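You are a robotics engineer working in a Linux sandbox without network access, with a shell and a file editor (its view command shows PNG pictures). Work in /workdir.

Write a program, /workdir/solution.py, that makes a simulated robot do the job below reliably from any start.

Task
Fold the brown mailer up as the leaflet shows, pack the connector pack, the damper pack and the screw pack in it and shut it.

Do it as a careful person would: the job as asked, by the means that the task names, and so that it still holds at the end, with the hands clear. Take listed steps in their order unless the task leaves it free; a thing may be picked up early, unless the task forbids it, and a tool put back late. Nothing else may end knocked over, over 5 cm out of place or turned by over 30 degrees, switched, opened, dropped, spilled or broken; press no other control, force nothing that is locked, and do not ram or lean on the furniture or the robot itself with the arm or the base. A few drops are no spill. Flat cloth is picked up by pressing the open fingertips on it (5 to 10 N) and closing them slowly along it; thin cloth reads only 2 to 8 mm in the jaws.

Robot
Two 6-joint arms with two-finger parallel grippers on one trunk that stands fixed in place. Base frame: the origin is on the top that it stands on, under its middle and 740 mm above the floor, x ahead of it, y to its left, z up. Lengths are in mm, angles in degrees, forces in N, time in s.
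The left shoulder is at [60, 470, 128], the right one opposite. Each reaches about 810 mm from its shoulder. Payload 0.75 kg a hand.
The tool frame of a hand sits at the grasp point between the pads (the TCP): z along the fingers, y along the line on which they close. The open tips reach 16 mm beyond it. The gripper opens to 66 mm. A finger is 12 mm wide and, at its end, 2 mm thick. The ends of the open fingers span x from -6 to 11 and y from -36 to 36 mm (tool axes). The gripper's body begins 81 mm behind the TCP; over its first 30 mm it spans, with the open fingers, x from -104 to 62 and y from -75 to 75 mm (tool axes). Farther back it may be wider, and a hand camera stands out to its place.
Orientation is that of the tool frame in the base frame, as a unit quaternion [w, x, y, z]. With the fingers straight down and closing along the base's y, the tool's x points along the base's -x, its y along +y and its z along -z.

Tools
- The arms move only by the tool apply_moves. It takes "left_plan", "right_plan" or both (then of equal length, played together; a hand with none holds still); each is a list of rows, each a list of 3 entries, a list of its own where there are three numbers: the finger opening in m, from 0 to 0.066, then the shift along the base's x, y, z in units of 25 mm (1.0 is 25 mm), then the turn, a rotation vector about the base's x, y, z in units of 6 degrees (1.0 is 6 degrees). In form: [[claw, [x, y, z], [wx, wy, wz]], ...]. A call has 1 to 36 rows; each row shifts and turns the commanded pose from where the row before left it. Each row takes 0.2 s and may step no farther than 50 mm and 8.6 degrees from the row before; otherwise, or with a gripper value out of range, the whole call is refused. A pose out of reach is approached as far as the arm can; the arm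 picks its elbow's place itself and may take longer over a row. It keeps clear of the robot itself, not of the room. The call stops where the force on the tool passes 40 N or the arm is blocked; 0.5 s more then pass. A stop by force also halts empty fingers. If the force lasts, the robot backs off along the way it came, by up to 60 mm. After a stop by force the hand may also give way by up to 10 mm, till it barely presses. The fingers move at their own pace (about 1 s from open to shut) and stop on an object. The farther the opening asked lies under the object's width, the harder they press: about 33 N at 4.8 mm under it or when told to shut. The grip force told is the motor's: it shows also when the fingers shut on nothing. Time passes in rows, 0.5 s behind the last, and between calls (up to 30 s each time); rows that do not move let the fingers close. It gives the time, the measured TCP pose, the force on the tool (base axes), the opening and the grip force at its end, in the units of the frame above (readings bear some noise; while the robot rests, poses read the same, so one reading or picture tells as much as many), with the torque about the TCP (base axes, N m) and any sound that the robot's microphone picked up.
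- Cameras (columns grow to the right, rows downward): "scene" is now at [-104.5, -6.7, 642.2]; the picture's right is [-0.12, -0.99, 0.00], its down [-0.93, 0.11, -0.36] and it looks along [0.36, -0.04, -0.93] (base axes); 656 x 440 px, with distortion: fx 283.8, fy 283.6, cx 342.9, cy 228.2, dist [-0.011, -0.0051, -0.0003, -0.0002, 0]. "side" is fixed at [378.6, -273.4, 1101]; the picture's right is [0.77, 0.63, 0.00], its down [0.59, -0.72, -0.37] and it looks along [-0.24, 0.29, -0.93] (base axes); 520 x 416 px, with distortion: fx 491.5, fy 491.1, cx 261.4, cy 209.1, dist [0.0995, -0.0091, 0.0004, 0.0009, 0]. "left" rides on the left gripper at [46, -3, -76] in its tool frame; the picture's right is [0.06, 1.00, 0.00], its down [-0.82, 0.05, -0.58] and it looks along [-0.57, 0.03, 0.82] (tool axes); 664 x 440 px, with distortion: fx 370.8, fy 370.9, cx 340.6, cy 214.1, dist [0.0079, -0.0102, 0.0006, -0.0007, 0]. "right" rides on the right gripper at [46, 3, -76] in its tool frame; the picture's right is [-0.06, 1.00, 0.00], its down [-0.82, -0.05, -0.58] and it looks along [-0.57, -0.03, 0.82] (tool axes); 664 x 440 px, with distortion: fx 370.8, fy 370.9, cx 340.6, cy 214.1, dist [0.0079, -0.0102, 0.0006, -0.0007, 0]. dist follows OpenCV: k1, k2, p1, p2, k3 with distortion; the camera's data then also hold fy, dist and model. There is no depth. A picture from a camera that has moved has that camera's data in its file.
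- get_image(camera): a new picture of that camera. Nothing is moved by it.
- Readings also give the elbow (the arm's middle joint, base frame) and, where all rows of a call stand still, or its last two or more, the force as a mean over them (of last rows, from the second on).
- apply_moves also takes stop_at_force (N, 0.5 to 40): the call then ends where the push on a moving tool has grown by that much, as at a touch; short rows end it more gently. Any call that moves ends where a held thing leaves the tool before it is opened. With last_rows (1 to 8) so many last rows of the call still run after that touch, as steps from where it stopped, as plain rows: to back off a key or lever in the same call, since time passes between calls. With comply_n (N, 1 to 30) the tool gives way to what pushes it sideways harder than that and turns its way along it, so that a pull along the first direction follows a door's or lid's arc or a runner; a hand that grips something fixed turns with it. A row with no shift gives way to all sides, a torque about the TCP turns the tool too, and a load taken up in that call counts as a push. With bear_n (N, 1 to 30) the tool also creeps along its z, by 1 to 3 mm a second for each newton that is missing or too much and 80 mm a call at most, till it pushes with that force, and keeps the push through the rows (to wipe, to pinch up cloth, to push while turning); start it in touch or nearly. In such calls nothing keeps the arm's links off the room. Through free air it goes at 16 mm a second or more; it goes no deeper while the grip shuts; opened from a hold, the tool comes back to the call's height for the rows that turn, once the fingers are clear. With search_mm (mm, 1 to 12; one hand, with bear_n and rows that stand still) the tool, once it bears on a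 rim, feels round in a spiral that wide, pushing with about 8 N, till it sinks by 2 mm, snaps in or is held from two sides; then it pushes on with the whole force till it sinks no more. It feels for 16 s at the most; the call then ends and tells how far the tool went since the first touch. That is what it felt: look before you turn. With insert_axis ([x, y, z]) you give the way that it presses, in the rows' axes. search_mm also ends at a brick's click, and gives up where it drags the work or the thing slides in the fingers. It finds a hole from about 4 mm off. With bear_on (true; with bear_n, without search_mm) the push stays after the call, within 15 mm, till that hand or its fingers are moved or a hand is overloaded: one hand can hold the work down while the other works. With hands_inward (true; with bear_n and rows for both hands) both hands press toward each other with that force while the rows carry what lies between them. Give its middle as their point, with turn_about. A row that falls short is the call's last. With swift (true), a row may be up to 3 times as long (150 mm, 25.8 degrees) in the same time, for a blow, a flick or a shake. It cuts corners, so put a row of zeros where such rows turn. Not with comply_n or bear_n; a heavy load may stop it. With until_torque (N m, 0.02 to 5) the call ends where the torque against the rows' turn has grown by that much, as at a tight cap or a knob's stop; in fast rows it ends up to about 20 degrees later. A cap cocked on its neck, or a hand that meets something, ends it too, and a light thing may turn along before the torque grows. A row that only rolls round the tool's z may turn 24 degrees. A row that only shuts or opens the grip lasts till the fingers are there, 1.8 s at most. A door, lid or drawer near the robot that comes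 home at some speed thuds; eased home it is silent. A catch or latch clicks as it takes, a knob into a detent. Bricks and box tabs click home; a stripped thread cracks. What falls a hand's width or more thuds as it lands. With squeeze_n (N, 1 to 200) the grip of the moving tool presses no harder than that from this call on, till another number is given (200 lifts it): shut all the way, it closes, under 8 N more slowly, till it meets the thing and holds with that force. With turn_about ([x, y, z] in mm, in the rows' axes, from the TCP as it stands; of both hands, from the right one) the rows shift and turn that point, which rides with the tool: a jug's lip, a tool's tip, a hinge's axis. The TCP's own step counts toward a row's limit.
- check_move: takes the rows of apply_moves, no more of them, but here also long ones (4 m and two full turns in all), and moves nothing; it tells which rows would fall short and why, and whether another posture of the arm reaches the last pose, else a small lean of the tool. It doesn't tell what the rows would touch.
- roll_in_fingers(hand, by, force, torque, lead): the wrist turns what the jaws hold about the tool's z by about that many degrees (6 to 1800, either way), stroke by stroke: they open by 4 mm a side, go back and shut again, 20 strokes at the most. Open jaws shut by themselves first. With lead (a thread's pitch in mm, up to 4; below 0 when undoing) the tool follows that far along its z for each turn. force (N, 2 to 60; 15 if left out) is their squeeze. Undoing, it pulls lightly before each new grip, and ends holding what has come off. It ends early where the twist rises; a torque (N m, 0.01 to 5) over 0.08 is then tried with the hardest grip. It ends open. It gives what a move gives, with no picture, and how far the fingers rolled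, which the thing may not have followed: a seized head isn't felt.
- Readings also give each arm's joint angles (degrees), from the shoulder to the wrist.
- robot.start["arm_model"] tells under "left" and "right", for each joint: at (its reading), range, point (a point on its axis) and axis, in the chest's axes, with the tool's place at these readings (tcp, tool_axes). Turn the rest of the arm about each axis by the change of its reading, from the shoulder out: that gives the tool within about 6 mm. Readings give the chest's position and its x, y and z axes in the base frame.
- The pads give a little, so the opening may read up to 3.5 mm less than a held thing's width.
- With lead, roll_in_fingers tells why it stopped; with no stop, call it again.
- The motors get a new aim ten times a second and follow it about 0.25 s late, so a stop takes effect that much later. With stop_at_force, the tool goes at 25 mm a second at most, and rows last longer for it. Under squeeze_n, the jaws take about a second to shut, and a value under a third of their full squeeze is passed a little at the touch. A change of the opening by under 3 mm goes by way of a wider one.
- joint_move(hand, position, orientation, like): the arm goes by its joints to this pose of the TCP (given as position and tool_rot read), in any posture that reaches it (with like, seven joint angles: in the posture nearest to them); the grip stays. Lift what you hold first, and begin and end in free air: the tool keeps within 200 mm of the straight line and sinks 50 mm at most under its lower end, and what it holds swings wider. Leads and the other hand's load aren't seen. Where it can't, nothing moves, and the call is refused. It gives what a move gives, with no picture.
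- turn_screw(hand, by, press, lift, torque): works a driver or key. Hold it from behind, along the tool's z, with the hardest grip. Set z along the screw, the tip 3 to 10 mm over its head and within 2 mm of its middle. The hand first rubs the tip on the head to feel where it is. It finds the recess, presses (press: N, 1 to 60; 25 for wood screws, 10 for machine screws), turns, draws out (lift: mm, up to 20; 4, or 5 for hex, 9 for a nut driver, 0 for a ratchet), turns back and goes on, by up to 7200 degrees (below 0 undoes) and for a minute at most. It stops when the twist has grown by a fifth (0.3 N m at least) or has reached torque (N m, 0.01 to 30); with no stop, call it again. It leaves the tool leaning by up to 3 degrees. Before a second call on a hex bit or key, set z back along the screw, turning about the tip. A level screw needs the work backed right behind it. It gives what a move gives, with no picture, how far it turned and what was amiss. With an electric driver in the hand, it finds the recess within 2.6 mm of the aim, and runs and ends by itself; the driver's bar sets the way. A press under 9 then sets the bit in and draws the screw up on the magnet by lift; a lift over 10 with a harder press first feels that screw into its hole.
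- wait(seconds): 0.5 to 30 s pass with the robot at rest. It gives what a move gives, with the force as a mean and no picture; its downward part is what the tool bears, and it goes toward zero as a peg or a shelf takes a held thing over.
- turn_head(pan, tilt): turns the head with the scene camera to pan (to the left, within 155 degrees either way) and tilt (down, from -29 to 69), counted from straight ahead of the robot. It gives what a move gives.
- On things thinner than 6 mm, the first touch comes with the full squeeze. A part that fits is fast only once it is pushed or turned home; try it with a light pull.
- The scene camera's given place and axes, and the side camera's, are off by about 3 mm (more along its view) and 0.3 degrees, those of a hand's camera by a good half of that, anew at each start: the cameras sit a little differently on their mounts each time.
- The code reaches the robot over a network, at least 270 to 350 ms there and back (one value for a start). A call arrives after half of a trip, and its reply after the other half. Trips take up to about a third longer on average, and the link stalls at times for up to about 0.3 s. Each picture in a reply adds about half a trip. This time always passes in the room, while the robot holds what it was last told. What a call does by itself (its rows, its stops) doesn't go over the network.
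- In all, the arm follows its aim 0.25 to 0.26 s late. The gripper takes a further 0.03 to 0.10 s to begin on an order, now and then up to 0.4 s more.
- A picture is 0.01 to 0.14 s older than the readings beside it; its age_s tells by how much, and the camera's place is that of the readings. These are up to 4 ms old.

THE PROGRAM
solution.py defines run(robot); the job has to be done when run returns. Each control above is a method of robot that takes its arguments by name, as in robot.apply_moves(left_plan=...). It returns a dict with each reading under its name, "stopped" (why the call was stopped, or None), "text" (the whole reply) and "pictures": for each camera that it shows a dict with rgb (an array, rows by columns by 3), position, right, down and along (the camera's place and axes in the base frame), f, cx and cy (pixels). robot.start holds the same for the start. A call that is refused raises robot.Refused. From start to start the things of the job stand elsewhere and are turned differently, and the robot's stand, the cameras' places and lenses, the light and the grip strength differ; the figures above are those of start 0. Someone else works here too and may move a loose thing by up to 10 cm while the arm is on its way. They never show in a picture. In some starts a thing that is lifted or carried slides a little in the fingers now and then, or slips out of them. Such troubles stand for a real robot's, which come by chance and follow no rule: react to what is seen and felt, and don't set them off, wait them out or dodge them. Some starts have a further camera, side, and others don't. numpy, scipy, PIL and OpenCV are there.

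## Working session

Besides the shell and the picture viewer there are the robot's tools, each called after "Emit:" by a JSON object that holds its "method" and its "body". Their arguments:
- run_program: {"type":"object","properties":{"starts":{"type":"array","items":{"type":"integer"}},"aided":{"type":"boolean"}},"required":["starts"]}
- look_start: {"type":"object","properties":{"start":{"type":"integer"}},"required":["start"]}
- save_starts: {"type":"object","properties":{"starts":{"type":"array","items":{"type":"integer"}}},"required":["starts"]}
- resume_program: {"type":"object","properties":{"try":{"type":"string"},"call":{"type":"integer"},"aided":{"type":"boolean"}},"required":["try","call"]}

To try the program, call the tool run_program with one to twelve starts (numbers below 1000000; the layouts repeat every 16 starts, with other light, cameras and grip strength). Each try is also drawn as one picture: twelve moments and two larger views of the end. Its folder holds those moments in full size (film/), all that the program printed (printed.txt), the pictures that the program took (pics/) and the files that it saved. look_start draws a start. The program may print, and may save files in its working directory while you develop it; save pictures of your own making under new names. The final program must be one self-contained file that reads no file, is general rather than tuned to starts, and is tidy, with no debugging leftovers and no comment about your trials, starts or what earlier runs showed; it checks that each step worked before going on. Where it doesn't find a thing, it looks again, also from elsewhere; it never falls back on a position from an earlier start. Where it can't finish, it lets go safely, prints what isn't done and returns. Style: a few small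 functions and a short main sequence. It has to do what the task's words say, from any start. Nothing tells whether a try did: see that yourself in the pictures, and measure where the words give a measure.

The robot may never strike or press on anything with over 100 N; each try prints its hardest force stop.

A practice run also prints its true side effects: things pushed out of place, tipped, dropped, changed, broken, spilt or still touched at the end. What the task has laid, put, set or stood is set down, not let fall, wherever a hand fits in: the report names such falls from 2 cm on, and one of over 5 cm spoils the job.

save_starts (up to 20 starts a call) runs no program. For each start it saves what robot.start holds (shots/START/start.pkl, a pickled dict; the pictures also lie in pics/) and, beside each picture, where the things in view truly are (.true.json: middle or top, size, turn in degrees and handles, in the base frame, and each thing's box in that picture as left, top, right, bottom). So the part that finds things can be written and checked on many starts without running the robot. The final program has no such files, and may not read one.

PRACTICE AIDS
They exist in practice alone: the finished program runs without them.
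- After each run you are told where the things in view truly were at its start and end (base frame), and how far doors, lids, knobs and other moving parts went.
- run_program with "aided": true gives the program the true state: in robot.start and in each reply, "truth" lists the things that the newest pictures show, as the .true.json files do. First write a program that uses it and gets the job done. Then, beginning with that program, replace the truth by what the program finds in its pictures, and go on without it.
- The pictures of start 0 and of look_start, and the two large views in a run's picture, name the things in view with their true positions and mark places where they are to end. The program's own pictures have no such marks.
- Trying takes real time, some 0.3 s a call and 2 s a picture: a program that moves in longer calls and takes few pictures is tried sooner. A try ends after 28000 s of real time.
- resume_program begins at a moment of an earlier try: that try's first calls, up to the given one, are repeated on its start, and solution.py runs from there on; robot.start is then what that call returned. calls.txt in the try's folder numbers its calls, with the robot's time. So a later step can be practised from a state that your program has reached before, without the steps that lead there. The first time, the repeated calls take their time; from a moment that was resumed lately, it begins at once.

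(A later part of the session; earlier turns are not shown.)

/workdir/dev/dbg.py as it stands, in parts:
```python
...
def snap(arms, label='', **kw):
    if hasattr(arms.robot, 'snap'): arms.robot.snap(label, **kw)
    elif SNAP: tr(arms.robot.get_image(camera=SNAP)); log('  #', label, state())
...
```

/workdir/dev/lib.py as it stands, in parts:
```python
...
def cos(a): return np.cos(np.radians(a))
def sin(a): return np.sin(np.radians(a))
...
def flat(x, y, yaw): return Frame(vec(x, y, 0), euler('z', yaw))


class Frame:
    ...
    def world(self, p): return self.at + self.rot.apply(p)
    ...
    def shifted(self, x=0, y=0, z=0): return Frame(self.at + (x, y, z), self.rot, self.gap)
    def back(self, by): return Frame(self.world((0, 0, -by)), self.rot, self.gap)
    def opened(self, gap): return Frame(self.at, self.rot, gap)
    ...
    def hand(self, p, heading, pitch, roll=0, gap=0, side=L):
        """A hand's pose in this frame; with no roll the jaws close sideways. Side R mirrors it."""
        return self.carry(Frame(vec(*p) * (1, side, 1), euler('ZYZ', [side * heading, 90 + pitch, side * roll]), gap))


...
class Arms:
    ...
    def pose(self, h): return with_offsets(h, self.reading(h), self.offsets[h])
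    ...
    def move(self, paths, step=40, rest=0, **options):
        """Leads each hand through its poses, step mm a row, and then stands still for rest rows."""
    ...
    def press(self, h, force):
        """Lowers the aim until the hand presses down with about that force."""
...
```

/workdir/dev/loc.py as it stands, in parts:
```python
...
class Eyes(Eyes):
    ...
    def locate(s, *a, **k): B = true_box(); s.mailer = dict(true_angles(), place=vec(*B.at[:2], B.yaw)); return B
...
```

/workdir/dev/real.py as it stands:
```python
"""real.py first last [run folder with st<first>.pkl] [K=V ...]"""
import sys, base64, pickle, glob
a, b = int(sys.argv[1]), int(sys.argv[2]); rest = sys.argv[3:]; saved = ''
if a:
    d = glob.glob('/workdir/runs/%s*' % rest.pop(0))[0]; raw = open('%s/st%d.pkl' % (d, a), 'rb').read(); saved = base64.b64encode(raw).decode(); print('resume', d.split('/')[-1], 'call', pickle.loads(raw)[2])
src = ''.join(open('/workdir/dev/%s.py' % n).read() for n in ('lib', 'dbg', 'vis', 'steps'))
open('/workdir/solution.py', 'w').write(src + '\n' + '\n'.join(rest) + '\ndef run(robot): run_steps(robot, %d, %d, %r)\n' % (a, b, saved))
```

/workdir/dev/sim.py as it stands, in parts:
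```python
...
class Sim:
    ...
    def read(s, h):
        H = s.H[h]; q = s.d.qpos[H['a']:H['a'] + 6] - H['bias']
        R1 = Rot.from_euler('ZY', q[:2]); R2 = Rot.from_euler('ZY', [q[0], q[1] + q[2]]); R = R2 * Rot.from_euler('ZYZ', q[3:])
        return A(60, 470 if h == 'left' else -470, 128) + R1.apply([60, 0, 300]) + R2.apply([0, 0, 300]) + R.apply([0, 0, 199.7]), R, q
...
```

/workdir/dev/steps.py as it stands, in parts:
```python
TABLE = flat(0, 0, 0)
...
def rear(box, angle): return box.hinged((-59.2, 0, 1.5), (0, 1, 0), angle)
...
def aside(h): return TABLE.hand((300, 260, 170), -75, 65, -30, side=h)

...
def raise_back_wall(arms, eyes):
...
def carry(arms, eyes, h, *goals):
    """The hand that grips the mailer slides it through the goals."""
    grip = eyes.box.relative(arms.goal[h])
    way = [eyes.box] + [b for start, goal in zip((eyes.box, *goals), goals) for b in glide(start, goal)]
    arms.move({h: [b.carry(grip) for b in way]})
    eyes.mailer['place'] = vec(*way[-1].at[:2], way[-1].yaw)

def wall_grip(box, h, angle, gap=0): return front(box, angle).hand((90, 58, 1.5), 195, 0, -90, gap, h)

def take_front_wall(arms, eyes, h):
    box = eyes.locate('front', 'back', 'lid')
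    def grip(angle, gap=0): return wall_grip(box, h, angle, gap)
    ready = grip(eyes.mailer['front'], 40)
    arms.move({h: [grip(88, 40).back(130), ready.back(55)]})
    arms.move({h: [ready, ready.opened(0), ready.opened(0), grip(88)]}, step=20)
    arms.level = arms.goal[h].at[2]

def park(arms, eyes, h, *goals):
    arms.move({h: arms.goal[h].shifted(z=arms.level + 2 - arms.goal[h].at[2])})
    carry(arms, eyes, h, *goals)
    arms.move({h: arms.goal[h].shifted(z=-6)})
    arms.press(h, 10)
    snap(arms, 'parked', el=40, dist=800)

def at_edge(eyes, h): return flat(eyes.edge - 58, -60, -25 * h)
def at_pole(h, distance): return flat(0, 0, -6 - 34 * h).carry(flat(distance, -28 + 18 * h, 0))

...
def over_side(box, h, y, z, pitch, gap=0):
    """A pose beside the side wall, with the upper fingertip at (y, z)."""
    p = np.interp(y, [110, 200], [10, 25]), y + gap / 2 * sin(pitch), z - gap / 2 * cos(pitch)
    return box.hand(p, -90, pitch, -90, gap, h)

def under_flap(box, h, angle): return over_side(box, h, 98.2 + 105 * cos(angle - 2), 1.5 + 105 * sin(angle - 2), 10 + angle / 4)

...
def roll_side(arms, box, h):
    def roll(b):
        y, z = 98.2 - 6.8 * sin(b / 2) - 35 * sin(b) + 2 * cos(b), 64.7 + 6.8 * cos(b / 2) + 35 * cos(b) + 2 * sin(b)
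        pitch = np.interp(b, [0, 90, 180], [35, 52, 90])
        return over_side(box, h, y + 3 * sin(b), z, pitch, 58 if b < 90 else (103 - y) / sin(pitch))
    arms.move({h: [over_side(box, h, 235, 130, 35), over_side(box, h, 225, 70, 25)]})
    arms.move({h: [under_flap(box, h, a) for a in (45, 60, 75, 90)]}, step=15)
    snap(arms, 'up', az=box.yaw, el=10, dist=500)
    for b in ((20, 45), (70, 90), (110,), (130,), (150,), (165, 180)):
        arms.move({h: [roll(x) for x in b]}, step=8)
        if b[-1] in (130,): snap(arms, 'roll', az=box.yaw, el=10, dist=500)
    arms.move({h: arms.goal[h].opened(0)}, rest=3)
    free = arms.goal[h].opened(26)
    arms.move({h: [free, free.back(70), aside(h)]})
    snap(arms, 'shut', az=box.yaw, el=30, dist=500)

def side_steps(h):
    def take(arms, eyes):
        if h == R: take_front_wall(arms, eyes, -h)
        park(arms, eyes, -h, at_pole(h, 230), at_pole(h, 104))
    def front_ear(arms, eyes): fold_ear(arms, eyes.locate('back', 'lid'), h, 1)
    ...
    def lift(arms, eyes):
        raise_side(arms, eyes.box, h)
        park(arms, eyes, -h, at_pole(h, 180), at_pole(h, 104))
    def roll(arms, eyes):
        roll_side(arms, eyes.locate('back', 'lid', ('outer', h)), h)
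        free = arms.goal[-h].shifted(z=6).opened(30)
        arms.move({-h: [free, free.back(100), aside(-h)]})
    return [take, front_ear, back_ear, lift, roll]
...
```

```bash
cd /workdir/dev; cat vis.py; cat steps1.py | sed -n 30,90p; cat crop.py
```

```text
def blank():
    """The mailer's panels, name: (parent, point on the crease, its axis, clockwise outline), as they lie flat."""
    def both(half): return half + [(x, -y) for x, y in half[::-1]]
    panels = {'base': (None, None, None, both([(-59.2, 98.2), (59.2, 98.2)])),
              'front': ('base', (59.2, 0), (0, -1), both([(59.2, 95), (121.5, 95)])),
              'back': ('base', (-59.2, 0), (0, 1), both([(-122, 95), (-59.2, 95)])),
              'lid': ('back', (-122, 0), (0, 1), both([(-235, 87), (-122, 87)])),
              'tuck': ('lid', (-235, 0), (0, 1), both([(-291, 62), (-285, 75), (-272, 81), (-235, 81)]))}
    ear = [(61.1, 95), (61.1, 149), (104, 149), (118, 124), (119, 95)]
    for h in NAME:
        for name, parent, y, outline in (
                ('front ear', 'front', 95, ear), ('back ear', 'back', 95, [(-x, y) for x, y in ear[::-1]]),
                ('outer', 'base', 98.2, [(-60, 98.2), (-60, 161.4), (60, 161.4), (60, 98.2)]),
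                ('top', ('outer', h), 161.4, [(-56, 161.4), (-56, 168.2), (56, 168.2), (56, 161.4)]),
                ('inner', ('top', h), 168.2, [(-56, 168.2), (-53, 229.5), (53, 229.5), (56, 168.2)]),
                ('wing', 'lid', 87, [(-229, 87), (-210, 140), (-172, 140), (-152, 130), (-135, 113), (-126, 97), (-125, 87)])):
            panels[name, h] = (parent, (0, h * y), (h, 0), [(x, h * y) for x, y in outline[::h]])
    return panels


PANELS = blank()


def folded(box, angles):
    """For each panel, the frame that takes it from the flat blank to where it is at these crease angles."""
    frames = {'base': box}
    for name, (parent, point, axis, _) in PANELS.items():
        if parent:
            frames[name] = frames[parent].hinged((*point, 1.5), (*axis, 0), angles[name]) if name in angles else frames[parent]
    return frames


def rim(outline):
    """Points along an outline, and the outward normals there."""
    points, normals = [], []
    for a, b in zip(outline, outline[1:] + outline[:1]):
        side = vec(*b, 0) - (*a, 0)
        n = max(1, int(np.linalg.norm(side) / 5))
        points += [(*a, 1.5) + side * (i + .5) / n for i in range(n)]
        normals += [vec(-side[1], side[0], 0) / np.linalg.norm(side)] * n
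    return np.array(points), np.array(normals)


RIMS = {name: rim(panel[3]) for name, panel in PANELS.items()}


def sample(image, px):
    found = cv2.remap(image, np.float32(px).reshape(len(px), -1, 2), None, cv2.INTER_LINEAR, borderMode=cv2.BORDER_REPLICATE)
    return found.reshape(px.shape[:-1] + image.shape[2:])


class View:
    """A picture with its camera."""

    def __init__(self, picture, hand=None, reading=None):
        self.hand, self.reading = hand, reading
        self.picture = picture  # DBG
        self.told = self.camera = Frame(vec(*picture['position']), Rot.from_matrix(np.transpose([picture[k] for k in ('right', 'down', 'along')])))
        self.focal, self.middle = vec(picture['f'], picture.get('fy', picture['f'])), vec(picture['cx'], picture['cy'])
        self.dist = picture.get('dist', [0] * 5)
        self.rgb = cv2.GaussianBlur(np.float32(picture['rgb']), (0, 0), .8)
        self.warmth = (self.rgb[..., 0] - self.rgb[..., 2]) / (self.rgb.sum(2) + 30)
        bright = self.rgb.max(2)
        dark = cv2.morphologyEx(np.uint8((bright < .42 * np.percentile(bright, 90)) & (abs(self.warmth) < .1)), cv2.MORPH_OPEN, np.ones((5, 5)))
        self.dark = np.float32(cv2.dilate(dark, np.ones((9, 9))))

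    def pixels(self, points):
        p = (points - self.camera.at) @ self.camera.rot.as_matrix()
        x, y = np.moveaxis(p[..., :2] / np.maximum(p[..., 2:], 5), -1, 0)
        k1, k2, p1, p2, k3 = self.dist
        r = np.minimum(x * x + y * y, 2.5)
        k = 1 + k1 * r + k2 * r ** 2 + k3 * r ** 3 + 2 * p1 * y + 2 * p2 * x
        return np.stack([x * k + p2 * r, y * k + p1 * r], -1) * self.focal + self.middle

    def shows(self, px):
        """Which of these pixels are in the picture and not on one of the robot's dark limbs."""
        return np.all((px > 2) & (px < vec(*self.dark.shape[::-1]) - 3), -1) & (sample(self.dark, px) < .1)

    def silhouette(self, frames):
        mask = np.zeros_like(self.dark)
        for name, frame in frames.items():
            corners = frame.world([(*p, z) for p in PANELS[name][3] for z in (0, 3)])
            cv2.fillConvexPoly(mask, cv2.convexHull(np.int32(self.pixels(corners).round())), 1)
        return mask

    def contour(self, frames, reach):
        """Per panel: its points on the model's silhouette, their pixels, the outward direction and reach (mm) in pixels."""
        mask = self.silhouette(frames)
        for name, frame in frames.items():
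            points, normals = RIMS[name]
            eye = frame.local(self.camera.at) - points
            points = points - np.outer(np.sign(eye[:, 2] * (eye * normals).sum(1)), (0, 0, 1.5))
            px = self.pixels(frame.world(points))
            out = (self.pixels(frame.world(points + np.cross(normals, (0, 0, 1)))) - px) @ [[0, -1], [1, 0]] * np.sign(eye[:, 2:])
            out /= np.linalg.norm(out, axis=1, keepdims=True) + 1e-9
            span = np.clip(reach * self.focal[0] / np.linalg.norm(eye, axis=1, keepdims=True), 2, 60)
            good = (sample(mask, px + 3 * out) + sample(mask, px + (span + 2) * out) < .1) & self.shows(px)
            if good.any():
                yield name, points[good], px[good], out[good], span[good]

    def step(self, px, out):
        """How much warmer the colour is on the inner side of these pixels than on the outer."""
        return sample(self.warmth, px - out) - sample(self.warmth, px + out)

    def matches(self, frames, reach):
        """Pairs the model's silhouette with the card's edge near it."""
        for name, points, px, out, span in self.contour(frames, reach):
            probes = px + np.multiply.outer(np.linspace(-1, 1, 41), out * span)
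            drop = self.step(probes, 1.5 * out)
            edge = probes[drop.argmax(0), np.arange(len(px))]
            good = (drop.max(0) > .045) & self.shows(edge)
            if good.any():
                yield self, name, points[good], edge[good], (out / span)[good]

    def agreement(self, frames):
        """The share of the model's silhouette that lies on an edge of the card."""
        steps = [self.step(px, 2 * out) for _, _, px, out, _ in self.contour(frames, 2)]
        return np.mean(np.concatenate(steps + [np.zeros(10)]) > .045)


class Eyes:
    """Keeps a model of the mailer, and of the errors of joints and cameras, fitted to pictures."""

    def __init__(self, arms):
        self.arms = arms
        self.mounts = {h: np.zeros(6) for h in (L, R, None)}
        self.mailer = {'place': vec(180, -40, 0)}

    @property
    def box(self): return flat(*self.mailer['place'])

    def look(self, h=None):
        name = NAME.get(h, 'scene')
        return self.aim(View(self.arms.robot.get_image(camera=name)['pictures'][name], h, h and self.arms.reading(h)))

    def aim(self, view):
        h, camera = view.hand, view.told
        if h:
            camera = with_offsets(h, view.reading, self.arms.offsets[h]).carry(view.reading.relative(camera))
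        view.camera = camera.carry(Frame(self.mounts[h][:3], Rot.from_rotvec(self.mounts[h][3:], degrees=True)))
        return view

    def fit(self, views, free, reaches=(16, 12, 8, 6, 4, 3, 2, 2)):
        """Adjusts free, a list of (dict, key, spread), to the pictures."""
        starts = [np.copy(store[key]) for store, key, _ in free]
        x = np.zeros(sum(s.size for s in starts))

        def adopt(x):
            for (store, key, spread), start, part in zip(free, starts, np.split(x, np.cumsum([s.size for s in starts]))):
                store[key] = start + spread * part.reshape(start.shape)
            for view in views:
                self.aim(view)
            return folded(self.box, self.mailer)

        def misses(x):
            frames = adopt(x)
            return 4 * np.concatenate([((view.pixels(frames[name].world(points)) - edge) * out).sum(1)
                                       for view, name, points, edge, out in pairs])
        for reach in reaches:
            frames = adopt(x)
            pairs = [pair for view in views for pair in view.matches(frames, reach)]
            if not pairs:
                break
            miss = misses(x)
            slopes = np.array([misses(x + .01 * unit) - miss for unit in np.eye(len(x))]) / .01
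            change = np.zeros_like(x)
            for _ in range(8):
                weighted = slopes * .3 / (1 + (miss + change @ slopes) ** 2)
                change = -np.linalg.solve(weighted @ slopes.T + np.eye(len(x)), weighted @ miss + x)
            x = x + change
        adopt(x)

    def calibrate(self, views):
        free = [(self.mailer, 'place', vec(8, 8, 2)), (self.mounts, None, vec(3, 3, 5, .3, .3, .3))]
        for h in NAME:
            free += [(self.arms.offsets, h, vec(1, 1, 1, 3, 3, 3)), (self.mounts, h, vec(2, 2, 3, .2, .2, .2))]
        self.fit(views, free, (25, 20, 14, 10, 6, 4, 2, 1.5, 1.5))

    def search(self, view, far=160, turn=60):
        """Puts the model where its silhouette suits the picture best, within far mm and turn degrees."""
        shifts = np.arange(-far, far + 1, 8)
        grid = np.array([(x, y, 0) for x in shifts for y in shifts])
        best = []
        for yaw in np.arange(-turn, turn + 1, 4):
            place = self.mailer['place'] + (0, 0, yaw)
            frames = folded(flat(*place), self.mailer)
            steps = [view.step(view.pixels(frames[name].world(points[::3]) + grid[:, None]), 4 * out[::3])
                     for name, points, _, out, _ in view.contour(frames, 8)]
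            score = np.clip(np.hstack(steps), -.15, .15).mean(1)
            best.append((score.max(), *place + grid[score.argmax()]))
        self.mailer['place'] = vec(*max(best)[1:])

    def locate(self, *creases, hands=()):
        """Measures where the mailer is and how far these creases are bent."""
        views = [self.look(h) for h in (None, *hands)]
        before = dict(self.mailer)  # DBG
        if CHEAT: self.mailer.update(true_angles(), place=vec(*true_box().at[:2], true_box().yaw))  # DBG
        free = [(self.mailer, 'place', vec(10, 10, 3))] + [(self.mailer, c, 15) for c in creases]
        self.fit(views, free)
        if views[0].agreement(folded(self.box, self.mailer)) < .7:
            self.search(views[0])
            self.fit(views, free)
        note_fit(self, views, creases, before)  # DBG
        return self.box


def table_edge(view):
    """The x at which the table's colour ends."""
    xs = np.arange(220, 520)
    profile = np.percentile(sample(view.warmth, view.pixels(vec(*[[(x, y, 0) for y in range(-350, 200, 5)] for x in xs]))), 15, axis=1)
    return xs[4 + np.argmax(profile[8:] - profile[:-8])]
            return
        pin = TABLE.hand(box.world((20, 0, 3)), 70, 80, 0)
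        arms.move({R: [pin.shifted(z=70), pin.shifted(z=10), pin.shifted(z=-3)], L: aside(L)})
        stroke = way * (1.05 + 14 / np.linalg.norm(way))
        parts = int(np.linalg.norm(stroke) / 45) + 1
        for _ in range(parts):
            arms.press(R, 8)
            arms.move({R: arms.goal[R].shifted(*stroke / parts)}, step=8)
        here = Frame(arms.pose(R).at, pin.rot)
        arms.move({R: [here, here.shifted(z=30), aside(R)]})
        eyes.mailer['place'] += (*way, 0)
        eyes.locate()
    raise Trouble('tow')

def pinch_overhang(arms, eyes, y, skew):
    """The right hand pinches the front wall beyond the table's edge; gives the grip as seen from that wall."""
    box = eyes.box
    grip = TABLE.hand((92, y, 1.5), 180 - skew, 0, -90)
    shut = front(box, 35).carry(grip)
    def near(x, z): return shut.shifted(*box.rot.apply((x, 0, z))).opened(66)
    arms.move({R: [near(10, 50), near(32, 25), near(32, -10)]})
    arms.move({R: [near(-10, -10), shut]}, step=15, rest=3)
    return grip

def raise_front_wall(arms, eyes):
    box = eyes.locate()
    if box.yaw > -5:
        pinch_overhang(arms, eyes, -78, 48)
        carry(arms, eyes, R, flat(eyes.edge - 35, -185, -12))
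        free = arms.goal[R].opened(50)
        arms.move({R: [free, free.shifted(x=35)]})
        box = eyes.locate('front')
    goal = flat(eyes.edge - 46, -90, 90)
    grip = pinch_overhang(arms, eyes, -30, 20)
    arms.move({R: [front(b, a).carry(grip) for b, a in zip([box] + glide(box, goal), (60, 70, 80, 90, 90))]})
    arms.move({R: [front(goal, a).carry(grip) for a in (110, 125, 138, 138, 120, 100, 78)]})
    free = arms.goal[R].opened(20)
    arms.move({R: [free, free.back(60), goal.hand((-60, -30, 130), 0, 60, 0)]})

def raise_back_wall(arms, eyes):
    box = eyes.locate()
    hold, steep = box.hand((18, -25, 4), 180, 60, -90), box.hand((5, -25, 20), 180, 72, -90)
    def push(angle, r, y=-25, swing=0, off=2): return box.hand(rear(flat(0, 0, 0), angle).world((-59.2 - r, y, -off)), swing, np.interp(angle, [0, 30, 70, 110, 165], [30, 15, 15, 22, 38]))
    under = push(0, 222, -66, 20, 20)
    arms.move({L: [steep.shifted(z=80), steep, hold.shifted(z=15)], R: [under.shifted(y=-25, z=110), under.shifted(y=-25), under]})
    arms.move({L: hold.shifted(z=-16)}, step=10)
    arms.press(L, 16)
    arms.move({R: [push(a, r, y, s) for a, r, y, s in ((8, 220, -66, 20), (20, 215, -60, 15), (35, 205, -50, 10), (50, 190, -40, 5), (65, 170, -25, 0), (75, 120, -25, 0), (75, 50, -25, 0))]}, step=25)
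    snap(arms, 'behind')
    for a in (120, 135, 145, 152):
        arms.move({R: push(a, 50)}, step=10)
    snap(arms, 'over')
    arms.move({R: [push(a, 52, off=6) for a in (150, 125, 100, 75)]}, step=20)
    arms.move({L: [hold.shifted(z=5), hold.back(20).shifted(z=20), hold.back(70).shifted(z=30)], R: [push(70, 70, off=70), push(70, 70, -200, 40, 70)]})

def carry(arms, eyes, h, *goals):
    """The hand that grips the mailer slides it through the goals."""
    grip = eyes.box.relative(arms.goal[h])
    way = [eyes.box] + [b for start, goal in zip((eyes.box, *goals), goals) for b in glide(start, goal)]
    arms.move({h: [b.carry(grip) for b in way]})
    eyes.mailer['place'] = vec(*way[-1].at[:2], way[-1].yaw)
"""crop.py cols scale files: side pictures cropped round the work place"""
import sys, json, cv2, numpy as np
cols, sc = int(sys.argv[1]), float(sys.argv[2]); ims = []
for f in sys.argv[3:]:
    im = cv2.imread(f); j = json.load(open(f[:-4] + '.json'))
    if 'side' in f or 'scene' in f:
        p = np.array([j['right'], j['down'], j['along']]) @ (np.array([260, -70, 70]) - j['position']); c = p[:2] / p[2] * j['f'] + (j['cx'], j['cy']); w = int(520 * j['f'] / p[2])
        im = cv2.getRectSubPix(im, (w, w * 3 // 4), tuple(c))
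    im = cv2.resize(im, (int(400 * sc), int(300 * sc)), interpolation=cv2.INTER_CUBIC); cv2.putText(im, f.split('/')[-1][:-4], (3, 14), 0, .45, (0, 255, 255)); ims.append(im)
if ims:
    ims += [0 * ims[0]] * (-len(ims) % cols); cv2.imwrite('/workdir/m0.png', np.vstack([np.hstack(ims[i:i + cols]) for i in range(0, len(ims), cols)]))
```

View /workdir/start0/pics/000_scene.png

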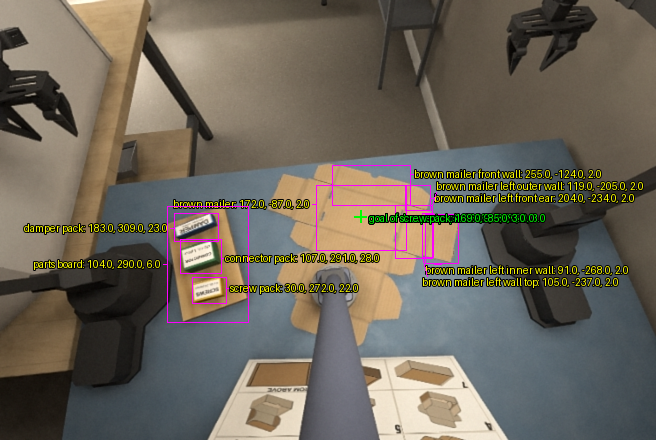

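View /workdir/start0/pics/000_side.png

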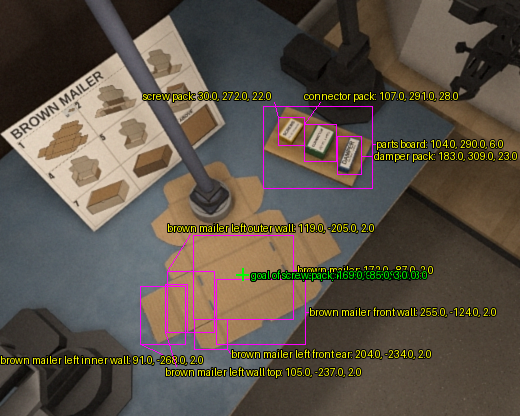

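```bash
cd /workdir/dev; python3 - <<'E'
s=open('steps.py').read()
a=s.index('def raise_back_wall'); b=s.index('def carry')
new='''def raise_back_wall(arms, eyes):
    take_front_wall(arms, eyes, R)
    carry(arms, eyes, R, flat(295, -210, -60), flat(eyes.edge - 46, -150, -90))
    arms.move({R: [wall_grip(eyes.box, R, a) for a in (105, 120, 138, 138, 120, 100, 78)]})
    free = arms.goal[R].opened(24)
    arms.move({R: [free, free.back(70), eyes.box.hand((90, 0, 150), 180, 60, -90)]})
    box = eyes.locate('front')
    hold, steep = box.hand((18, 10, 4), 180, 60, -90), box.hand((5, 10, 20), 180, 72, -90)
    def push(angle, r, y=10, swing=0, off=2): return box.hand(rear(TABLE, angle).world((-59.2 - r, y, -off)), -swing, np.interp(angle, [0, 30, 70, 110, 165], [30, 15, 15, 22, 38]))
    under = push(0, 222, 66, 20, 20)
    arms.move({R: [steep.shifted(z=80), steep, hold.shifted(z=15)], L: [under.shifted(y=25, z=110), under.shifted(y=25), under]})
    arms.move({R: hold.shifted(z=-10)}, step=10)
    arms.press(R, 16)
    arms.move({L: [push(*p) for p in ((8, 220, 66, 20), (20, 215, 60, 20), (35, 205, 50, 20), (50, 190, 40, 15), (65, 170, 25, 10), (75, 120, 10, 10), (75, 50, 10, 10))]}, step=25)
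    snap(arms, 'behind')
    for a in (120, 135, 145, 152):
        arms.move({L: push(a, 50)}, step=10)
    snap(arms, 'over')
    arms.move({L: [push(a, 52, off=6) for a in (150, 125, 100, 75)]}, step=20)
    arms.move({R: [hold.shifted(z=5), hold.back(20).shifted(z=20), hold.back(70).shifted(z=30), hold.back(140)], L: [push(70, 70, off=70), push(70, 70, 150, 20, 100), aside(L)]})

'''
s=s[:a]+new+s[b:]
s=s.replace("        if h == R: take_front_wall(arms, eyes, -h)\n","        take_front_wall(arms, eyes, -h)\n")
open('steps.py','w').write(s)
E
time python3 loc.py 1 3 n=6 | cut -c1-200
```

```text
== 1 tow_to_edge box=165,-93,1/-15/0
4 r(20 -1 4) e(0 -1 4) r0 F(2 -6 17) g0 l(39 376 169) e(0 0 -1) r0 F(0 1 1) g0 | 
6 r(23 0 4) e(-19 5 4) r2 F(-7 0 12) g0 | box=182,-97,1/-15/0
8 r(28 -1 4) e(-14 7 4) r1 F(-6 -1 8) g0 | box=221,-110,1/-15/0
10 r(30 -2 4) e(-14 8 4) r1 F(-6 -2 10) g0 | box=256,-123,1/-15/0
12 r(34 -2 4) e(-12 7 4) r1 F(-6 -2 8) g0 | box=292,-137,1/-16/0
14 r(42 -116 170) e(0 0 0) r0 F(1 4 1) g0 | 
== 2 raise_front_wall box=292,-137,1/-16/0
17 r(118 -75 10) e(0 0 0) r0 F(-4 -1 2) g66 | 
20 r(90 -77 23) e(1 0 3) r1 F(-1 1 0) g2 | fw=34 box=288,-136,2/-15/0
24 r(52 -76 38) e(0 4 4) r1 F(3 2 2) g2 | fw=101 box=296,-195,1/-15/0
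26 r(78 -76 33) e(1 2 3) r1 F(1 0 6) g2 | fw=60 box=294,-197,2/-15/0
28 r(96 -98 104) e(0 0 0) r0 F(-1 1 -3) g26 | fw=52 box=290,-202,1/-16/0
== 3 raise_back_wall fw=52 box=290,-202,1/-16/0
31 r(111 -72 68) e(0 0 0) r0 F(-5 -2 0) g40 | 
34 r(61 -59 32) e(0 0 0) r0 F(2 2 0) g2 | fw=87 box=289,-201,2/-16/0
38 r(61 -59 33) e(0 0 1) r0 F(1 1 2) g2 | box=295,-149,2/-90/1
42 r(66 -59 32) e(0 -1 0) r0 F(-4 0 -2) g2 | fw=78 box=294,-149,2/-90/0
   !! joints {-1: array([  27.9,  -15.8,  123.8,   31.1,   60.2, -165.2])}
49 r(91 1 151) e(0 1 1) r0 F(-1 -3 1) g0 | fw=72 box=294,-149,1/-90/0
   !! joints {-1: array([  39. ,    6. ,  127.9,   45.3,   33.1, -176.8])}
   !! right row 14 out of reach: limit [  39.     6.   127.9   45.3   33.1 -176.8]
53 r(15 10 19) e(-3 0 0) r3 F(-4 2 0) g0 l(-282 66 -20) e(0 0 0) r0 F(-3 -2 1) g0 | 
TROUBLE a move was cut short
== end fw=71 box=294,-149,1/-90/0
real	0m10.272s
user	0m10.195s
sys	0m0.115s
```

```bash
cd /workdir/dev; sed -i 's/eyes.box.hand((90, 0, 150), 180, 60, -90)/eyes.box.hand((90, 0, 150), 180, 60, 90)/; s/box.hand((18, 10, 4), 180, 60, -90), box.hand((5, 10, 20), 180, 72, -90)/box.hand((18, 10, 4), 180, 60, 90), box.hand((5, 10, 20), 180, 72, 90)/' steps.py; time python3 loc.py 3 8 | cut -c1-200
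```

```text
== 3 raise_back_wall fw=52 box=290,-202,1/-16/0
31 r(111 -72 68) e(0 0 0) r0 F(-5 -2 0) g40 | 
34 r(61 -59 32) e(0 0 0) r0 F(2 2 0) g2 | fw=87 box=289,-201,2/-16/0
38 r(61 -59 33) e(0 0 1) r0 F(1 1 2) g2 | box=295,-149,2/-90/1
42 r(66 -59 32) e(0 -1 0) r0 F(-4 0 -2) g2 | fw=78 box=294,-149,2/-90/0
45 r(91 0 150) e(0 0 0) r0 F(0 -4 0) g0 | fw=72 box=294,-149,1/-90/0
49 r(18 10 19) e(0 0 0) r0 F(-4 3 -1) g0 l(-282 66 -20) e(0 0 0) r0 F(-3 -3 3) g0 | 
50 r(17 11 4) e(-1 1 10) r1 F(8 -3 22) g0 | fw=70
55 l(-77 16 52) e(-3 6 3) r1 F(-7 -2 4) g0 | bw=76 box=295,-148,1/-89/0
   !! HIT right rail/lid 0.3
57 l(-41 16 46) e(-4 7 -1) r1 F(-6 0 -2) g0 | bw=115 box=295,-148,1/-90/0
   !! HIT right rail/lid 2.4
58 l(-31 17 41) e(-5 8 1) r0 F(-15 -4 5) g0 | bw=129 lid=-26
   !! HIT right rail/lid 2.4
59 l(-25 17 36) e(-5 9 3) r1 F(-14 -4 6) g0 | bw=138 lid=-42 box=296,-149,1/-90/0
   !! HIT right rail/lid 2.9
60 l(-21 17 33) e(-5 9 5) r1 F(-16 -5 7) g0 | Lbe=-3 Rbe=-3 bw=144 lid=-51
   !! HIT right rail/lid 1.6, left lump/tuck flap 0.1
62 l(-80 8 50) e(0 0 0) r0 F(4 2 -3) g0 | Lbe=-1 Rbe=-1 bw=80 lid=-22
   !! HIT left lump/tuck flap 0.1
67 r(86 9 125) e(0 0 0) r0 F(-2 0 -2) g0 l(-411 5 170) e(0 0 0) r0 F(1 4 1) g0 | bw=68 box=295,-151,1/-90/0
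== 4 take bw=68 fw=69 lid=-22 box=295,-151,1/-90/0
70 r(90 -73 80) e(0 0 0) r0 F(-5 0 -1) g40 | 
73 r(60 -58 32) e(0 0 0) r0 F(4 -1 1) g2 | bw=61 fw=87 box=295,-151,2/-90/0
74 r(60 -58 33) e(0 0 -1) r0 F(0 0 -2) g2 | box=295,-151,2/-90/1
   !! HIT pole/tuck flap 4.0, back wall/foot 1.4
77 r(60 -58 33) e(4 0 -1) r1 F(6 -2 1) g2 | bw=90 fw=89 lid=-18 box=78,-77,2/-41/0
   !! HIT back wall/foot 4.6
78 r(60 -58 31) e(4 0 3) r1 F(6 -6 19) g2 | 
== 5 front_ear bw=90 fw=89 lid=-19 box=78,-77,2/-41/0
   !! HIT back wall/foot 5.2, pole/tuck flap 0.2
82 l(93 131 25) e(0 0 1) r0 F(2 0 1) g0 | box=79,-77,2/-41/0
   !! HIT back wall/foot 3.9, pole/tuck flap 0.2
85 l(22 101 24) e(5 5 0) r1 F(5 0 -2) g0 | Lfe=85 box=79,-76,1/-41/0
   !! HIT back wall/foot 3.0, pole/tuck flap 0.2
88 l(42 58 23) e(1 4 -1) r0 F(-4 5 2) g0 | Lfe=165 box=79,-77,1/-41/0
   !! HIT pole/tuck flap 0.2, back wall/foot 0.8
93 l(-53 400 170) e(0 0 0) r0 F(4 -1 1) g0 | Lfe=88 box=78,-77,1/-41/0
== 6 back_ear Lfe=88 bw=90 fw=89 lid=-19 box=78,-77,1/-41/0
   !! HIT back wall/foot 1.2, pole/tuck flap 0.2
94 r(60 -57 33) e(4 -1 -1) r1 F(1 1 -3) g2 | bw=93 fw=86 box=77,-78,5/-41/3
   !! HIT back wall/foot 1.3, pole/tuck flap 0.5
96 r(60 -58 34) e(-1 0 0) r0 F(-2 -4 0) g2 | bw=58 fw=83 lid=-22 box=276,-59,6/-24/4
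98 r(60 -58 28) e(1 0 0) r0 F(1 0 3) g2 | fw=86 box=278,-60,3/-24/1
99 r(60 -57 26) e(1 0 3) r0 F(2 -3 11) g2 | box=278,-60,1/-24/0
102 l(-94 131 24) e(0 0 0) r0 F(-3 3 3) g0 | box=278,-59,1/-24/0
105 l(-18 98 23) e(0 1 -1) r0 F(-4 3 2) g0 | Lbe=90 bw=78 box=279,-59,1/-24/0
108 l(-38 59 24) e(4 4 0) r1 F(-3 4 2) g0 | Lbe=148 bw=66 box=278,-60,1/-24/0
112 l(-110 301 170) e(0 0 0) r0 F(4 1 2) g0 | Lbe=79
== 7 lift Lbe=79 Lfe=88 bw=65 fw=87 lid=-22 box=278,-60,1/-24/0
116 l(26 205 -21) e(1 0 4) r0 F(2 1 -1) g0 | 
120 l(18 96 107) e(4 4 1) r1 F(-2 2 0) g0 | Lbe=90 Lfe=90 Liw=3 Low=90 Lwt=4 bw=61 box=275,-60,1/-23/0
124 l(-109 302 170) e(0 0 0) r0 F(3 2 1) g0 | Lbe=79 Lfe=88 Liw=1 Low=44 Lwt=1 box=277,-60,1/-24/0
125 r(59 -58 34) e(1 0 0) r0 F(1 0 -2) g2 | bw=59 fw=81 box=278,-60,8/-24/7
   !! HIT pole/tuck flap 13.9, back wall/foot 1.2
128 r(59 -55 33) e(5 0 -1) r1 F(4 0 1) g2 | Lbe=88 Low=36 bw=92 fw=89 lid=-2 tf=-76 box=77,-79,10/-41/5
   !! HIT back wall/foot 2.8, pole/tuck flap 0.5
129 r(60 -56 27) e(5 -1 -2) r1 F(4 0 2) g2 | Lbe=85 bw=90 fw=91 tf=-62 box=76,-79,7/-41/3
   !! HIT back wall/foot 2.5, pole/tuck flap 0.4
130 r(60 -56 21) e(5 -2 -2) r1 F(3 -1 3) g2 | Lbe=83 bw=88 lid=-4 tf=-60 box=76,-79,5/-41/3
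   !! HIT back wall/foot 4.7, pole/tuck flap 0.4
131 r(60 -56 20) e(5 -1 2) r1 F(5 -6 16) g2 | 
== 8 roll Lbe=83 Lfe=88 Low=36 bw=88 fw=92 lid=-4 tf=-60 box=76,-79,5/-41/3
   !! HIT back wall/foot 5.0, pole/tuck flap 0.4
134 l(25 225 70) e(0 0 0) r0 F(1 -1 2) g0 | 
   !! HIT back wall/foot 3.5, pole/tuck flap 0.4
137 l(13 105 106) e(4 4 0) r1 F(0 1 -2) g0 | Lbe=89 Lfe=90 Low=86 Lwt=3 box=77,-79,5/-41/3
   !! HIT back wall/foot 3.1, pole/tuck flap 0.4
139 l(12 95 80) e(3 2 3) r1 F(-2 3 3) g58 | Liw=8 Low=90 Lwt=30 box=77,-79,4/-41/3
   !! HIT back wall/foot 1.7, pole/tuck flap 0.3
141 l(11 82 58) e(2 -1 4) r1 F(-3 3 3) g57 | Lwt=73 tf=-58
   !! HIT back wall/foot 1.2, pole/tuck flap 0.3
142 l(10 82 49) e(1 -1 3) r0 F(-3 3 3) g51 | Lwt=93 box=77,-79,4/-41/2
   !! HIT back wall/foot 1.0, pole/tuck flap 0.3
143 l(10 82 43) e(0 -3 4) r1 F(-3 2 3) g42 | Liw=13 Lwt=106 fw=90 tf=-54 box=77,-79,3/-41/1
   !! HIT back wall/foot 0.9, pole/tuck flap 0.3
145 l(9 84 39) e(0 -4 5) r1 F(-3 2 3) g32 | Liw=29 bw=90 box=77,-79,1/-41/0
   !! HIT back wall/foot 0.5, pole/tuck flap 0.2
146 l(10 93 34) e(0 -3 4) r1 F(-3 2 4) g14 | Liw=64
   !! HIT back wall/foot 0.8, pole/tuck flap 0.2 | sound: a click
148 l(10 95 33) e(1 0 4) r0 F(-2 1 5) g8 | Liw=90 Lwt=91
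   !! HIT back wall/foot 1.4, pole/tuck flap 0.3
151 l(-53 403 170) e(0 0 0) r0 F(4 -1 1) g0 | box=76,-79,1/-41/0
   !! HIT back wall/foot 1.2, pole/tuck flap 0.3
155 r(287 10 170) e(0 0 0) r0 F(-3 -4 -1) g0 | fw=83
== end Lbe=90 Lfe=90 Liw=90 Low=90 Lwt=90 bw=90 fw=83 lid=-3 tf=-53 box=76,-79,1/-41/0
real	0m19.974s
user	0m20.022s
sys	0m0.132s
```

View /workdir/m0.png

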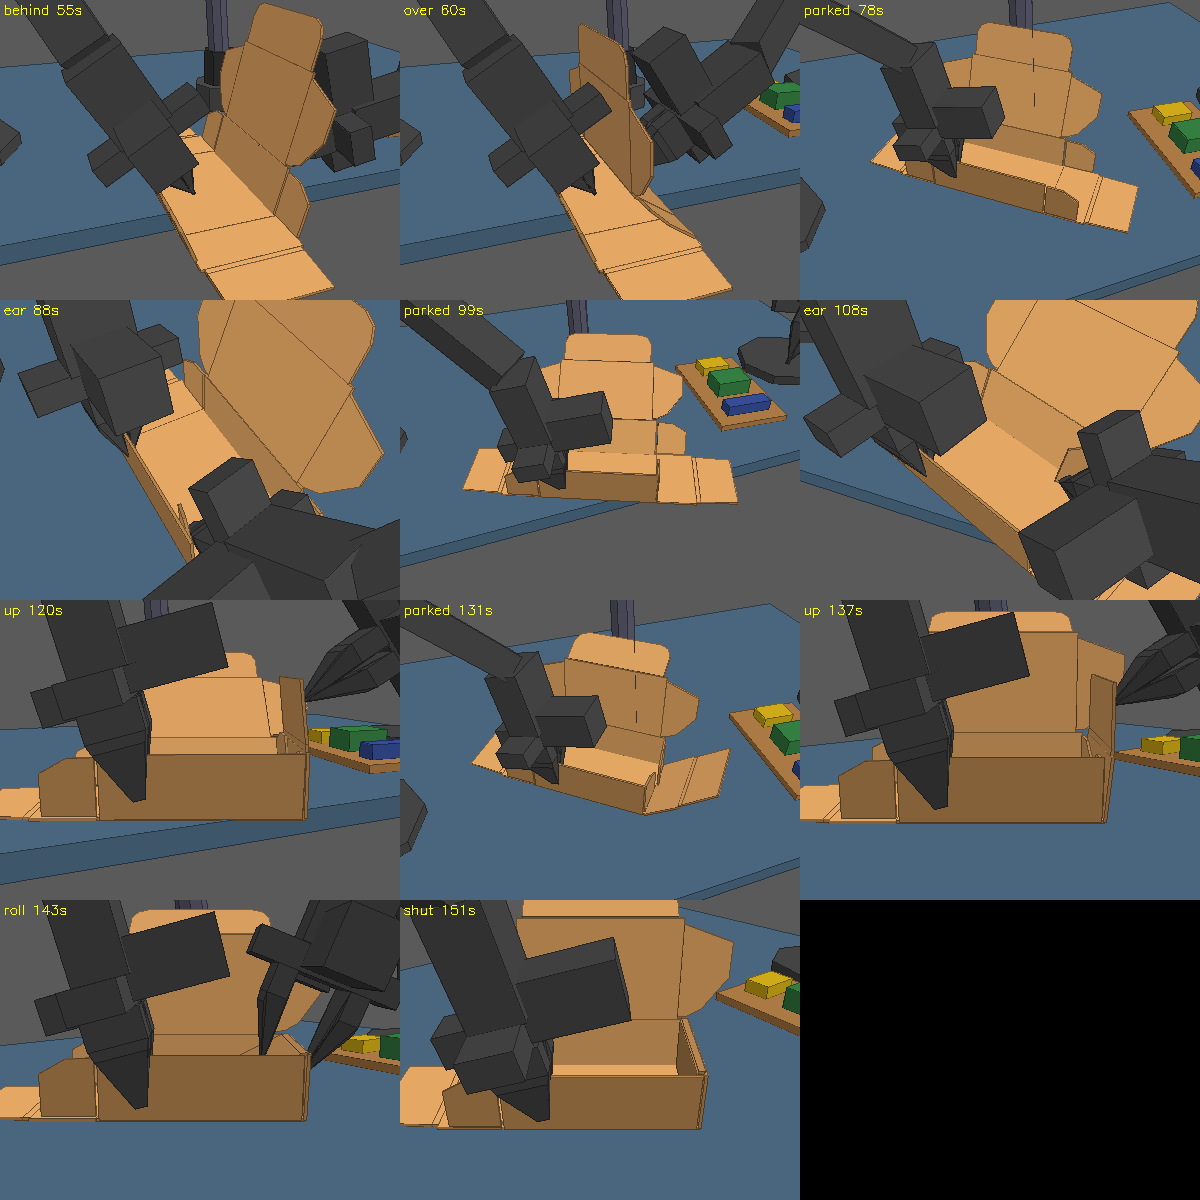

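```bash
cd /workdir/dev; python3 - <<'E'
s=open('steps.py').read()
s=s.replace("def at_pole(h, distance): return flat(0, 0, -6 - 34 * h).carry(flat(distance, -28 + 18 * h, 0))",
"""def to_pole(h): return [flat(0, 0, -6 - 34 * h).carry(flat(x, y, 0)) for x, y in ((245, -55), (185, 35), (104, -28 + 18 * h))]""")
s=s.replace("at_pole(h, 230), at_pole(h, 104)","*to_pole(h)").replace("at_pole(h, 180), at_pole(h, 104)","*to_pole(h)")
open('steps.py','w').write(s)
E
time python3 loc.py 4 13 | cut -c1-200 | grep -vE '^   !! HIT ((back wall/foot|pole/tuck flap) [0-5]\.[0-9],? ?)+$'
```

```text
== 4 take bw=68 fw=69 lid=-22 box=295,-151,1/-90/0
70 r(90 -73 80) e(0 0 0) r0 F(-5 0 -1) g40 | 
73 r(60 -58 32) e(0 0 0) r0 F(4 -1 1) g2 | bw=61 fw=87 box=295,-151,2/-90/0
74 r(60 -58 33) e(0 0 -1) r0 F(0 0 -2) g2 | box=295,-151,2/-90/1
78 r(59 -59 34) e(3 1 -1) r1 F(5 -2 1) g2 | bw=90 fw=89 lid=-19 box=79,-76,3/-41/1
79 r(59 -59 31) e(3 1 3) r1 F(5 -6 19) g2 | box=79,-76,2/-41/0
== 5 front_ear bw=90 fw=90 lid=-19 box=79,-76,2/-41/0
82 l(94 132 25) e(0 0 1) r0 F(2 0 1) g0 | 
86 l(21 102 24) e(4 5 0) r1 F(4 1 -1) g0 | Lfe=84
88 l(43 59 23) e(1 4 -1) r0 F(-5 4 2) g0 | Lfe=165 fw=88 box=79,-76,1/-41/0
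94 l(-53 398 170) e(0 0 0) r0 F(3 0 1) g0 | Lfe=88
== 6 back_ear Lfe=88 bw=90 fw=89 lid=-19 box=79,-76,1/-41/0
95 r(60 -57 33) e(4 -1 -1) r1 F(2 -1 -2) g2 | bw=93 fw=86 box=77,-78,5/-41/3
97 r(60 -58 34) e(-1 0 0) r0 F(-2 -4 0) g2 | bw=58 fw=83 lid=-22 box=275,-60,6/-24/4
98 r(60 -58 28) e(1 0 0) r0 F(0 0 2) g2 | fw=86 box=277,-61,3/-24/1
99 r(61 -58 26) e(1 0 3) r0 F(1 -3 11) g2 | box=277,-60,1/-24/0
103 l(-94 132 24) e(0 0 0) r0 F(-3 3 3) g0 | 
106 l(-19 98 23) e(0 1 -1) r0 F(-4 3 2) g0 | Lbe=90 bw=77 box=278,-60,1/-24/0
109 l(-38 59 24) e(4 4 0) r1 F(-4 3 1) g0 | Lbe=147 bw=64 box=277,-60,1/-24/0
113 l(-109 302 170) e(0 0 0) r0 F(4 0 1) g0 | Lbe=78
== 7 lift Lbe=78 Lfe=88 bw=64 fw=87 lid=-22 box=277,-60,1/-24/0
117 l(26 206 -21) e(1 0 4) r0 F(2 1 0) g0 | box=277,-61,1/-24/0
120 l(18 97 107) e(4 5 1) r1 F(-2 2 0) g0 | Lbe=89 Lfe=90 Liw=3 Low=89 Lwt=4 bw=60 box=274,-61,1/-23/0
124 l(-109 303 170) e(0 0 0) r0 F(4 1 1) g0 | Lbe=78 Lfe=88 Liw=1 Low=44 Lwt=1 box=276,-61,1/-24/0
125 r(60 -58 34) e(1 0 0) r0 F(0 0 -2) g2 | fw=81 box=277,-61,8/-24/7
130 r(59 -59 32) e(8 0 -2) r2 F(5 0 1) g2 | Low=31 bw=87 fw=86 lid=-12 box=83,-80,8/-42/4
131 r(59 -59 26) e(6 -1 -2) r1 F(7 -2 2) g2 | Low=29 fw=89 lid=-16 box=79,-79,5/-41/2
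132 r(59 -59 21) e(5 -1 -2) r1 F(4 -2 6) g2 | fw=91 box=78,-78,3/-41/2
133 r(59 -59 20) e(5 -1 0) r1 F(5 -3 13) g2 | Lbe=80
== 8 roll Lbe=80 Lfe=88 Low=29 bw=88 fw=91 lid=-17 box=78,-78,3/-41/2
136 l(25 225 70) e(0 0 0) r0 F(0 -1 2) g0 | 
138 l(11 101 107) e(0 0 0) r0 F(0 1 -1) g0 | box=78,-77,3/-41/2
141 l(11 94 76) e(0 0 0) r0 F(-4 3 0) g58 | 
142 l(10 84 54) e(0 0 0) r0 F(-3 3 1) g57 | box=78,-78,3/-41/2
144 l(10 84 46) e(0 0 0) r0 F(-4 3 1) g50 | box=78,-78,3/-41/1
145 l(10 86 39) e(0 0 0) r0 F(-3 3 0) g42 | 
146 l(10 89 34) e(0 0 0) r0 F(-4 4 0) g31 | 
147 l(10 96 30) e(0 0 0) r0 F(-4 4 0) g14 | 
149 l(10 95 29) e(0 -1 0) r0 F(-1 -2 1) g2 | Lfe=90
153 l(-55 401 170) e(0 0 0) r0 F(4 -1 1) g0 | Lfe=88 box=78,-79,3/-41/1
156 r(283 23 170) e(0 0 0) r0 F(-2 -3 -1) g0 | Lbe=78 Low=31 bw=86 fw=72 lid=-14 box=77,-84,1/-43/0
== 9 take Lbe=78 Lfe=88 Low=31 bw=86 fw=72 lid=-14 box=77,-84,1/-43/0
   !! joints {1: array([-69.4,  60.2,  17.7, -23. , 108.7,  55.2])}
   !! left row 13 out of reach: far | HIT pole/tuck flap 0.2
160 l(74 81 120) e(-10 10 38) r8 F(-16 7 -5) g40 | box=78,-84,1/-43/0
TROUBLE a move was cut short
== end Lbe=78 Lfe=88 Low=31 bw=86 fw=72 lid=-14 box=78,-84,1/-43/0
real	0m13.726s
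user	0m13.613s
sys	0m0.127s
```

```bash
cd /workdir/dev; python3 - <<'E'
s=open('steps.py').read()
s=s.replace("    arms.level = arms.goal[h].at[2]\n","")
s=s.replace("arms.goal[h].shifted(z=arms.level + 2 - arms.goal[h].at[2])","arms.goal[h].shifted(z=arms.pose(h).at[2] + 1 - arms.goal[h].at[2])")
s=s.replace("""        free = arms.goal[-h].shifted(z=6).opened(30)
""","""        park(arms, eyes, -h, flat(250, 0, 10))
        free = arms.goal[-h].shifted(z=6).opened(30)
""")
s=s.replace("over_side(box, h, 225, 70, 25)]})","over_side(box, h, 228, 50, 30)]})")
s=s.replace("under_flap(box, h, a) for a in (45, 60, 75, 90)]}, step=15)\n    snap(arms, 'up', az=box.yaw, el=10, dist=500)\n    for b","under_flap(box, h, a, 30) for a in (30, 45, 60, 75, 90)]}, step=15)\n    snap(arms, 'up', az=box.yaw, el=10, dist=500)\n    for b")
s=s.replace("def under_flap(box, h, angle): return over_side(box, h, 98.2 + 105 * cos(angle - 2), 1.5 + 105 * sin(angle - 2), 10 + angle / 4)","def under_flap(box, h, angle, pitch=0): return over_side(box, h, 98.2 + 105 * cos(angle - 2), 1.5 + 105 * sin(angle - 2), pitch or 10 + angle / 4)")
open('steps.py','w').write(s)
E
cat > l.sh <<'E'
#!/bin/bash
python3 /workdir/dev/loc.py "$@" | cut -c1-200 | grep -vE '^   !! HIT ((back wall/foot|pole/tuck flap|pole/lid) [0-5]\.[0-9],? ?)+$'
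E
chmod +x l.sh; ./l.sh 4 13 | grep -E '^==|!!|TROUBLE'; python3 real.py 0 8
```

```text
== 4 take bw=68 fw=69 lid=-22 box=295,-151,1/-90/0
== 5 front_ear bw=90 fw=89 lid=-19 box=79,-76,1/-41/0
== 6 back_ear Lfe=88 bw=90 fw=89 lid=-19 box=79,-76,1/-41/0
== 7 lift Lbe=79 Lfe=88 bw=64 fw=87 lid=-23 box=277,-60,1/-24/0
== 8 roll Lbe=80 Lfe=88 Low=33 bw=87 fw=89 lid=-16 box=81,-78,2/-42/0
   !! HIT back wall/foot 0.9, right lump/left rail 8.2
   !! HIT right lump/left rail 7.7, pole/tuck flap 0.2 | sound: a click
   !! HIT back wall/foot 1.5, pole/tuck flap 0.2, right lump/left rail 7.2
== 9 take Lbe=90 Lfe=90 Liw=90 Low=90 Lwt=90 bw=83 fw=83 lid=-22 box=242,-4,1/12/0
   !! HIT right outer wall/parts board 10.8, pole/tuck flap 0.4, back wall/foot 1.6
== 10 front_ear Lbe=90 Lfe=90 Liw=90 Low=90 Lwt=90 bw=90 fw=88 lid=-20 box=116,10,1/28/0
== 11 back_ear Lbe=90 Lfe=90 Liw=90 Low=90 Lwt=90 Rfe=88 bw=90 fw=88 lid=-20 box=117,10,1/28/0
== 12 lift Lbe=90 Lfe=90 Liw=90 Low=89 Lwt=90 Rbe=82 Rfe=87 bw=83 fw=87 lid=-22 box=278,-62,1/25/0
   !! HIT right outer wall/parts board 12.7, pole/tuck flap 0.9, back wall/foot 1.3
== 13 roll Lbe=90 Lfe=90 Liw=90 Low=90 Lwt=90 Rbe=84 Rfe=88 Row=39 bw=88 fw=88 lid=-18 box=116,13,1/28/0
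   !! HIT back wall/foot 1.2, pole/tuck flap 0.1 | sound: a click
== end Lbe=90 Lfe=90 Liw=90 Low=90 Lwt=90 Rbe=90 Rfe=90 Riw=90 Row=90 Rwt=90 bw=83 fw=83 lid=-23 box=245,1,1/10/0
```

```bash
cd /workdir/dev; ./l.sh 8 8
```

```text
== 8 roll Lbe=80 Lfe=88 Low=33 bw=87 fw=89 lid=-16 box=81,-78,2/-42/0
133 l(26 228 50) e(0 0 0) r0 F(1 0 1) g0 | box=80,-77,2/-42/0
136 l(18 105 107) e(3 4 0) r1 F(0 1 -2) g0 | Lbe=90 Liw=2 Low=86 Lwt=3 bw=90 lid=-18 box=79,-76,2/-41/0
138 l(18 96 80) e(4 2 4) r1 F(-3 3 4) g58 | Lfe=90 Liw=8 Low=90 Lwt=26 box=79,-76,1/-41/0
140 l(17 83 58) e(3 0 4) r1 F(-2 3 3) g57 | Low=88 Lwt=71
141 l(17 83 50) e(3 0 4) r1 F(-2 2 3) g51 | Low=86 Lwt=92
142 l(16 85 44) e(3 -1 5) r1 F(-2 2 4) g42 | Liw=19 Lwt=98 box=79,-77,1/-41/0
143 l(16 87 38) e(3 -2 5) r1 F(-2 2 3) g32 | Liw=37 Low=88 Lwt=103
   !! HIT back wall/foot 0.9, right lump/left rail 8.2
145 l(17 95 35) e(3 -2 6) r1 F(-6 5 4) g14 | Liw=69 Lwt=105 box=79,-77,2/-41/1
   !! HIT right lump/left rail 7.7, pole/tuck flap 0.2 | sound: a click
146 l(15 96 35) e(3 -1 5) r1 F(-3 4 6) g8 | Liw=90 Lwt=91 box=79,-77,1/-42/0
   !! HIT back wall/foot 1.5, pole/tuck flap 0.2, right lump/left rail 7.2
150 l(-54 400 170) e(0 0 0) r0 F(3 -1 1) g0 | Low=90 box=78,-78,1/-41/0
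151 r(59 -58 10) e(4 0 -1) r1 F(5 0 9) g2 | 
153 r(60 -58 12) e(-1 1 0) r0 F(-4 -3 0) g2 | bw=83 fw=87 lid=-23 box=241,-4,2/12/1
155 r(60 -58 10) e(0 1 4) r0 F(-1 -2 11) g2 | box=242,-4,1/12/0
158 r(3 -262 170) e(0 0 0) r0 F(2 3 2) g0 | fw=83
== end Lbe=90 Lfe=90 Liw=90 Low=90 Lwt=90 bw=83 fw=83 lid=-22 box=242,-4,1/12/0
```

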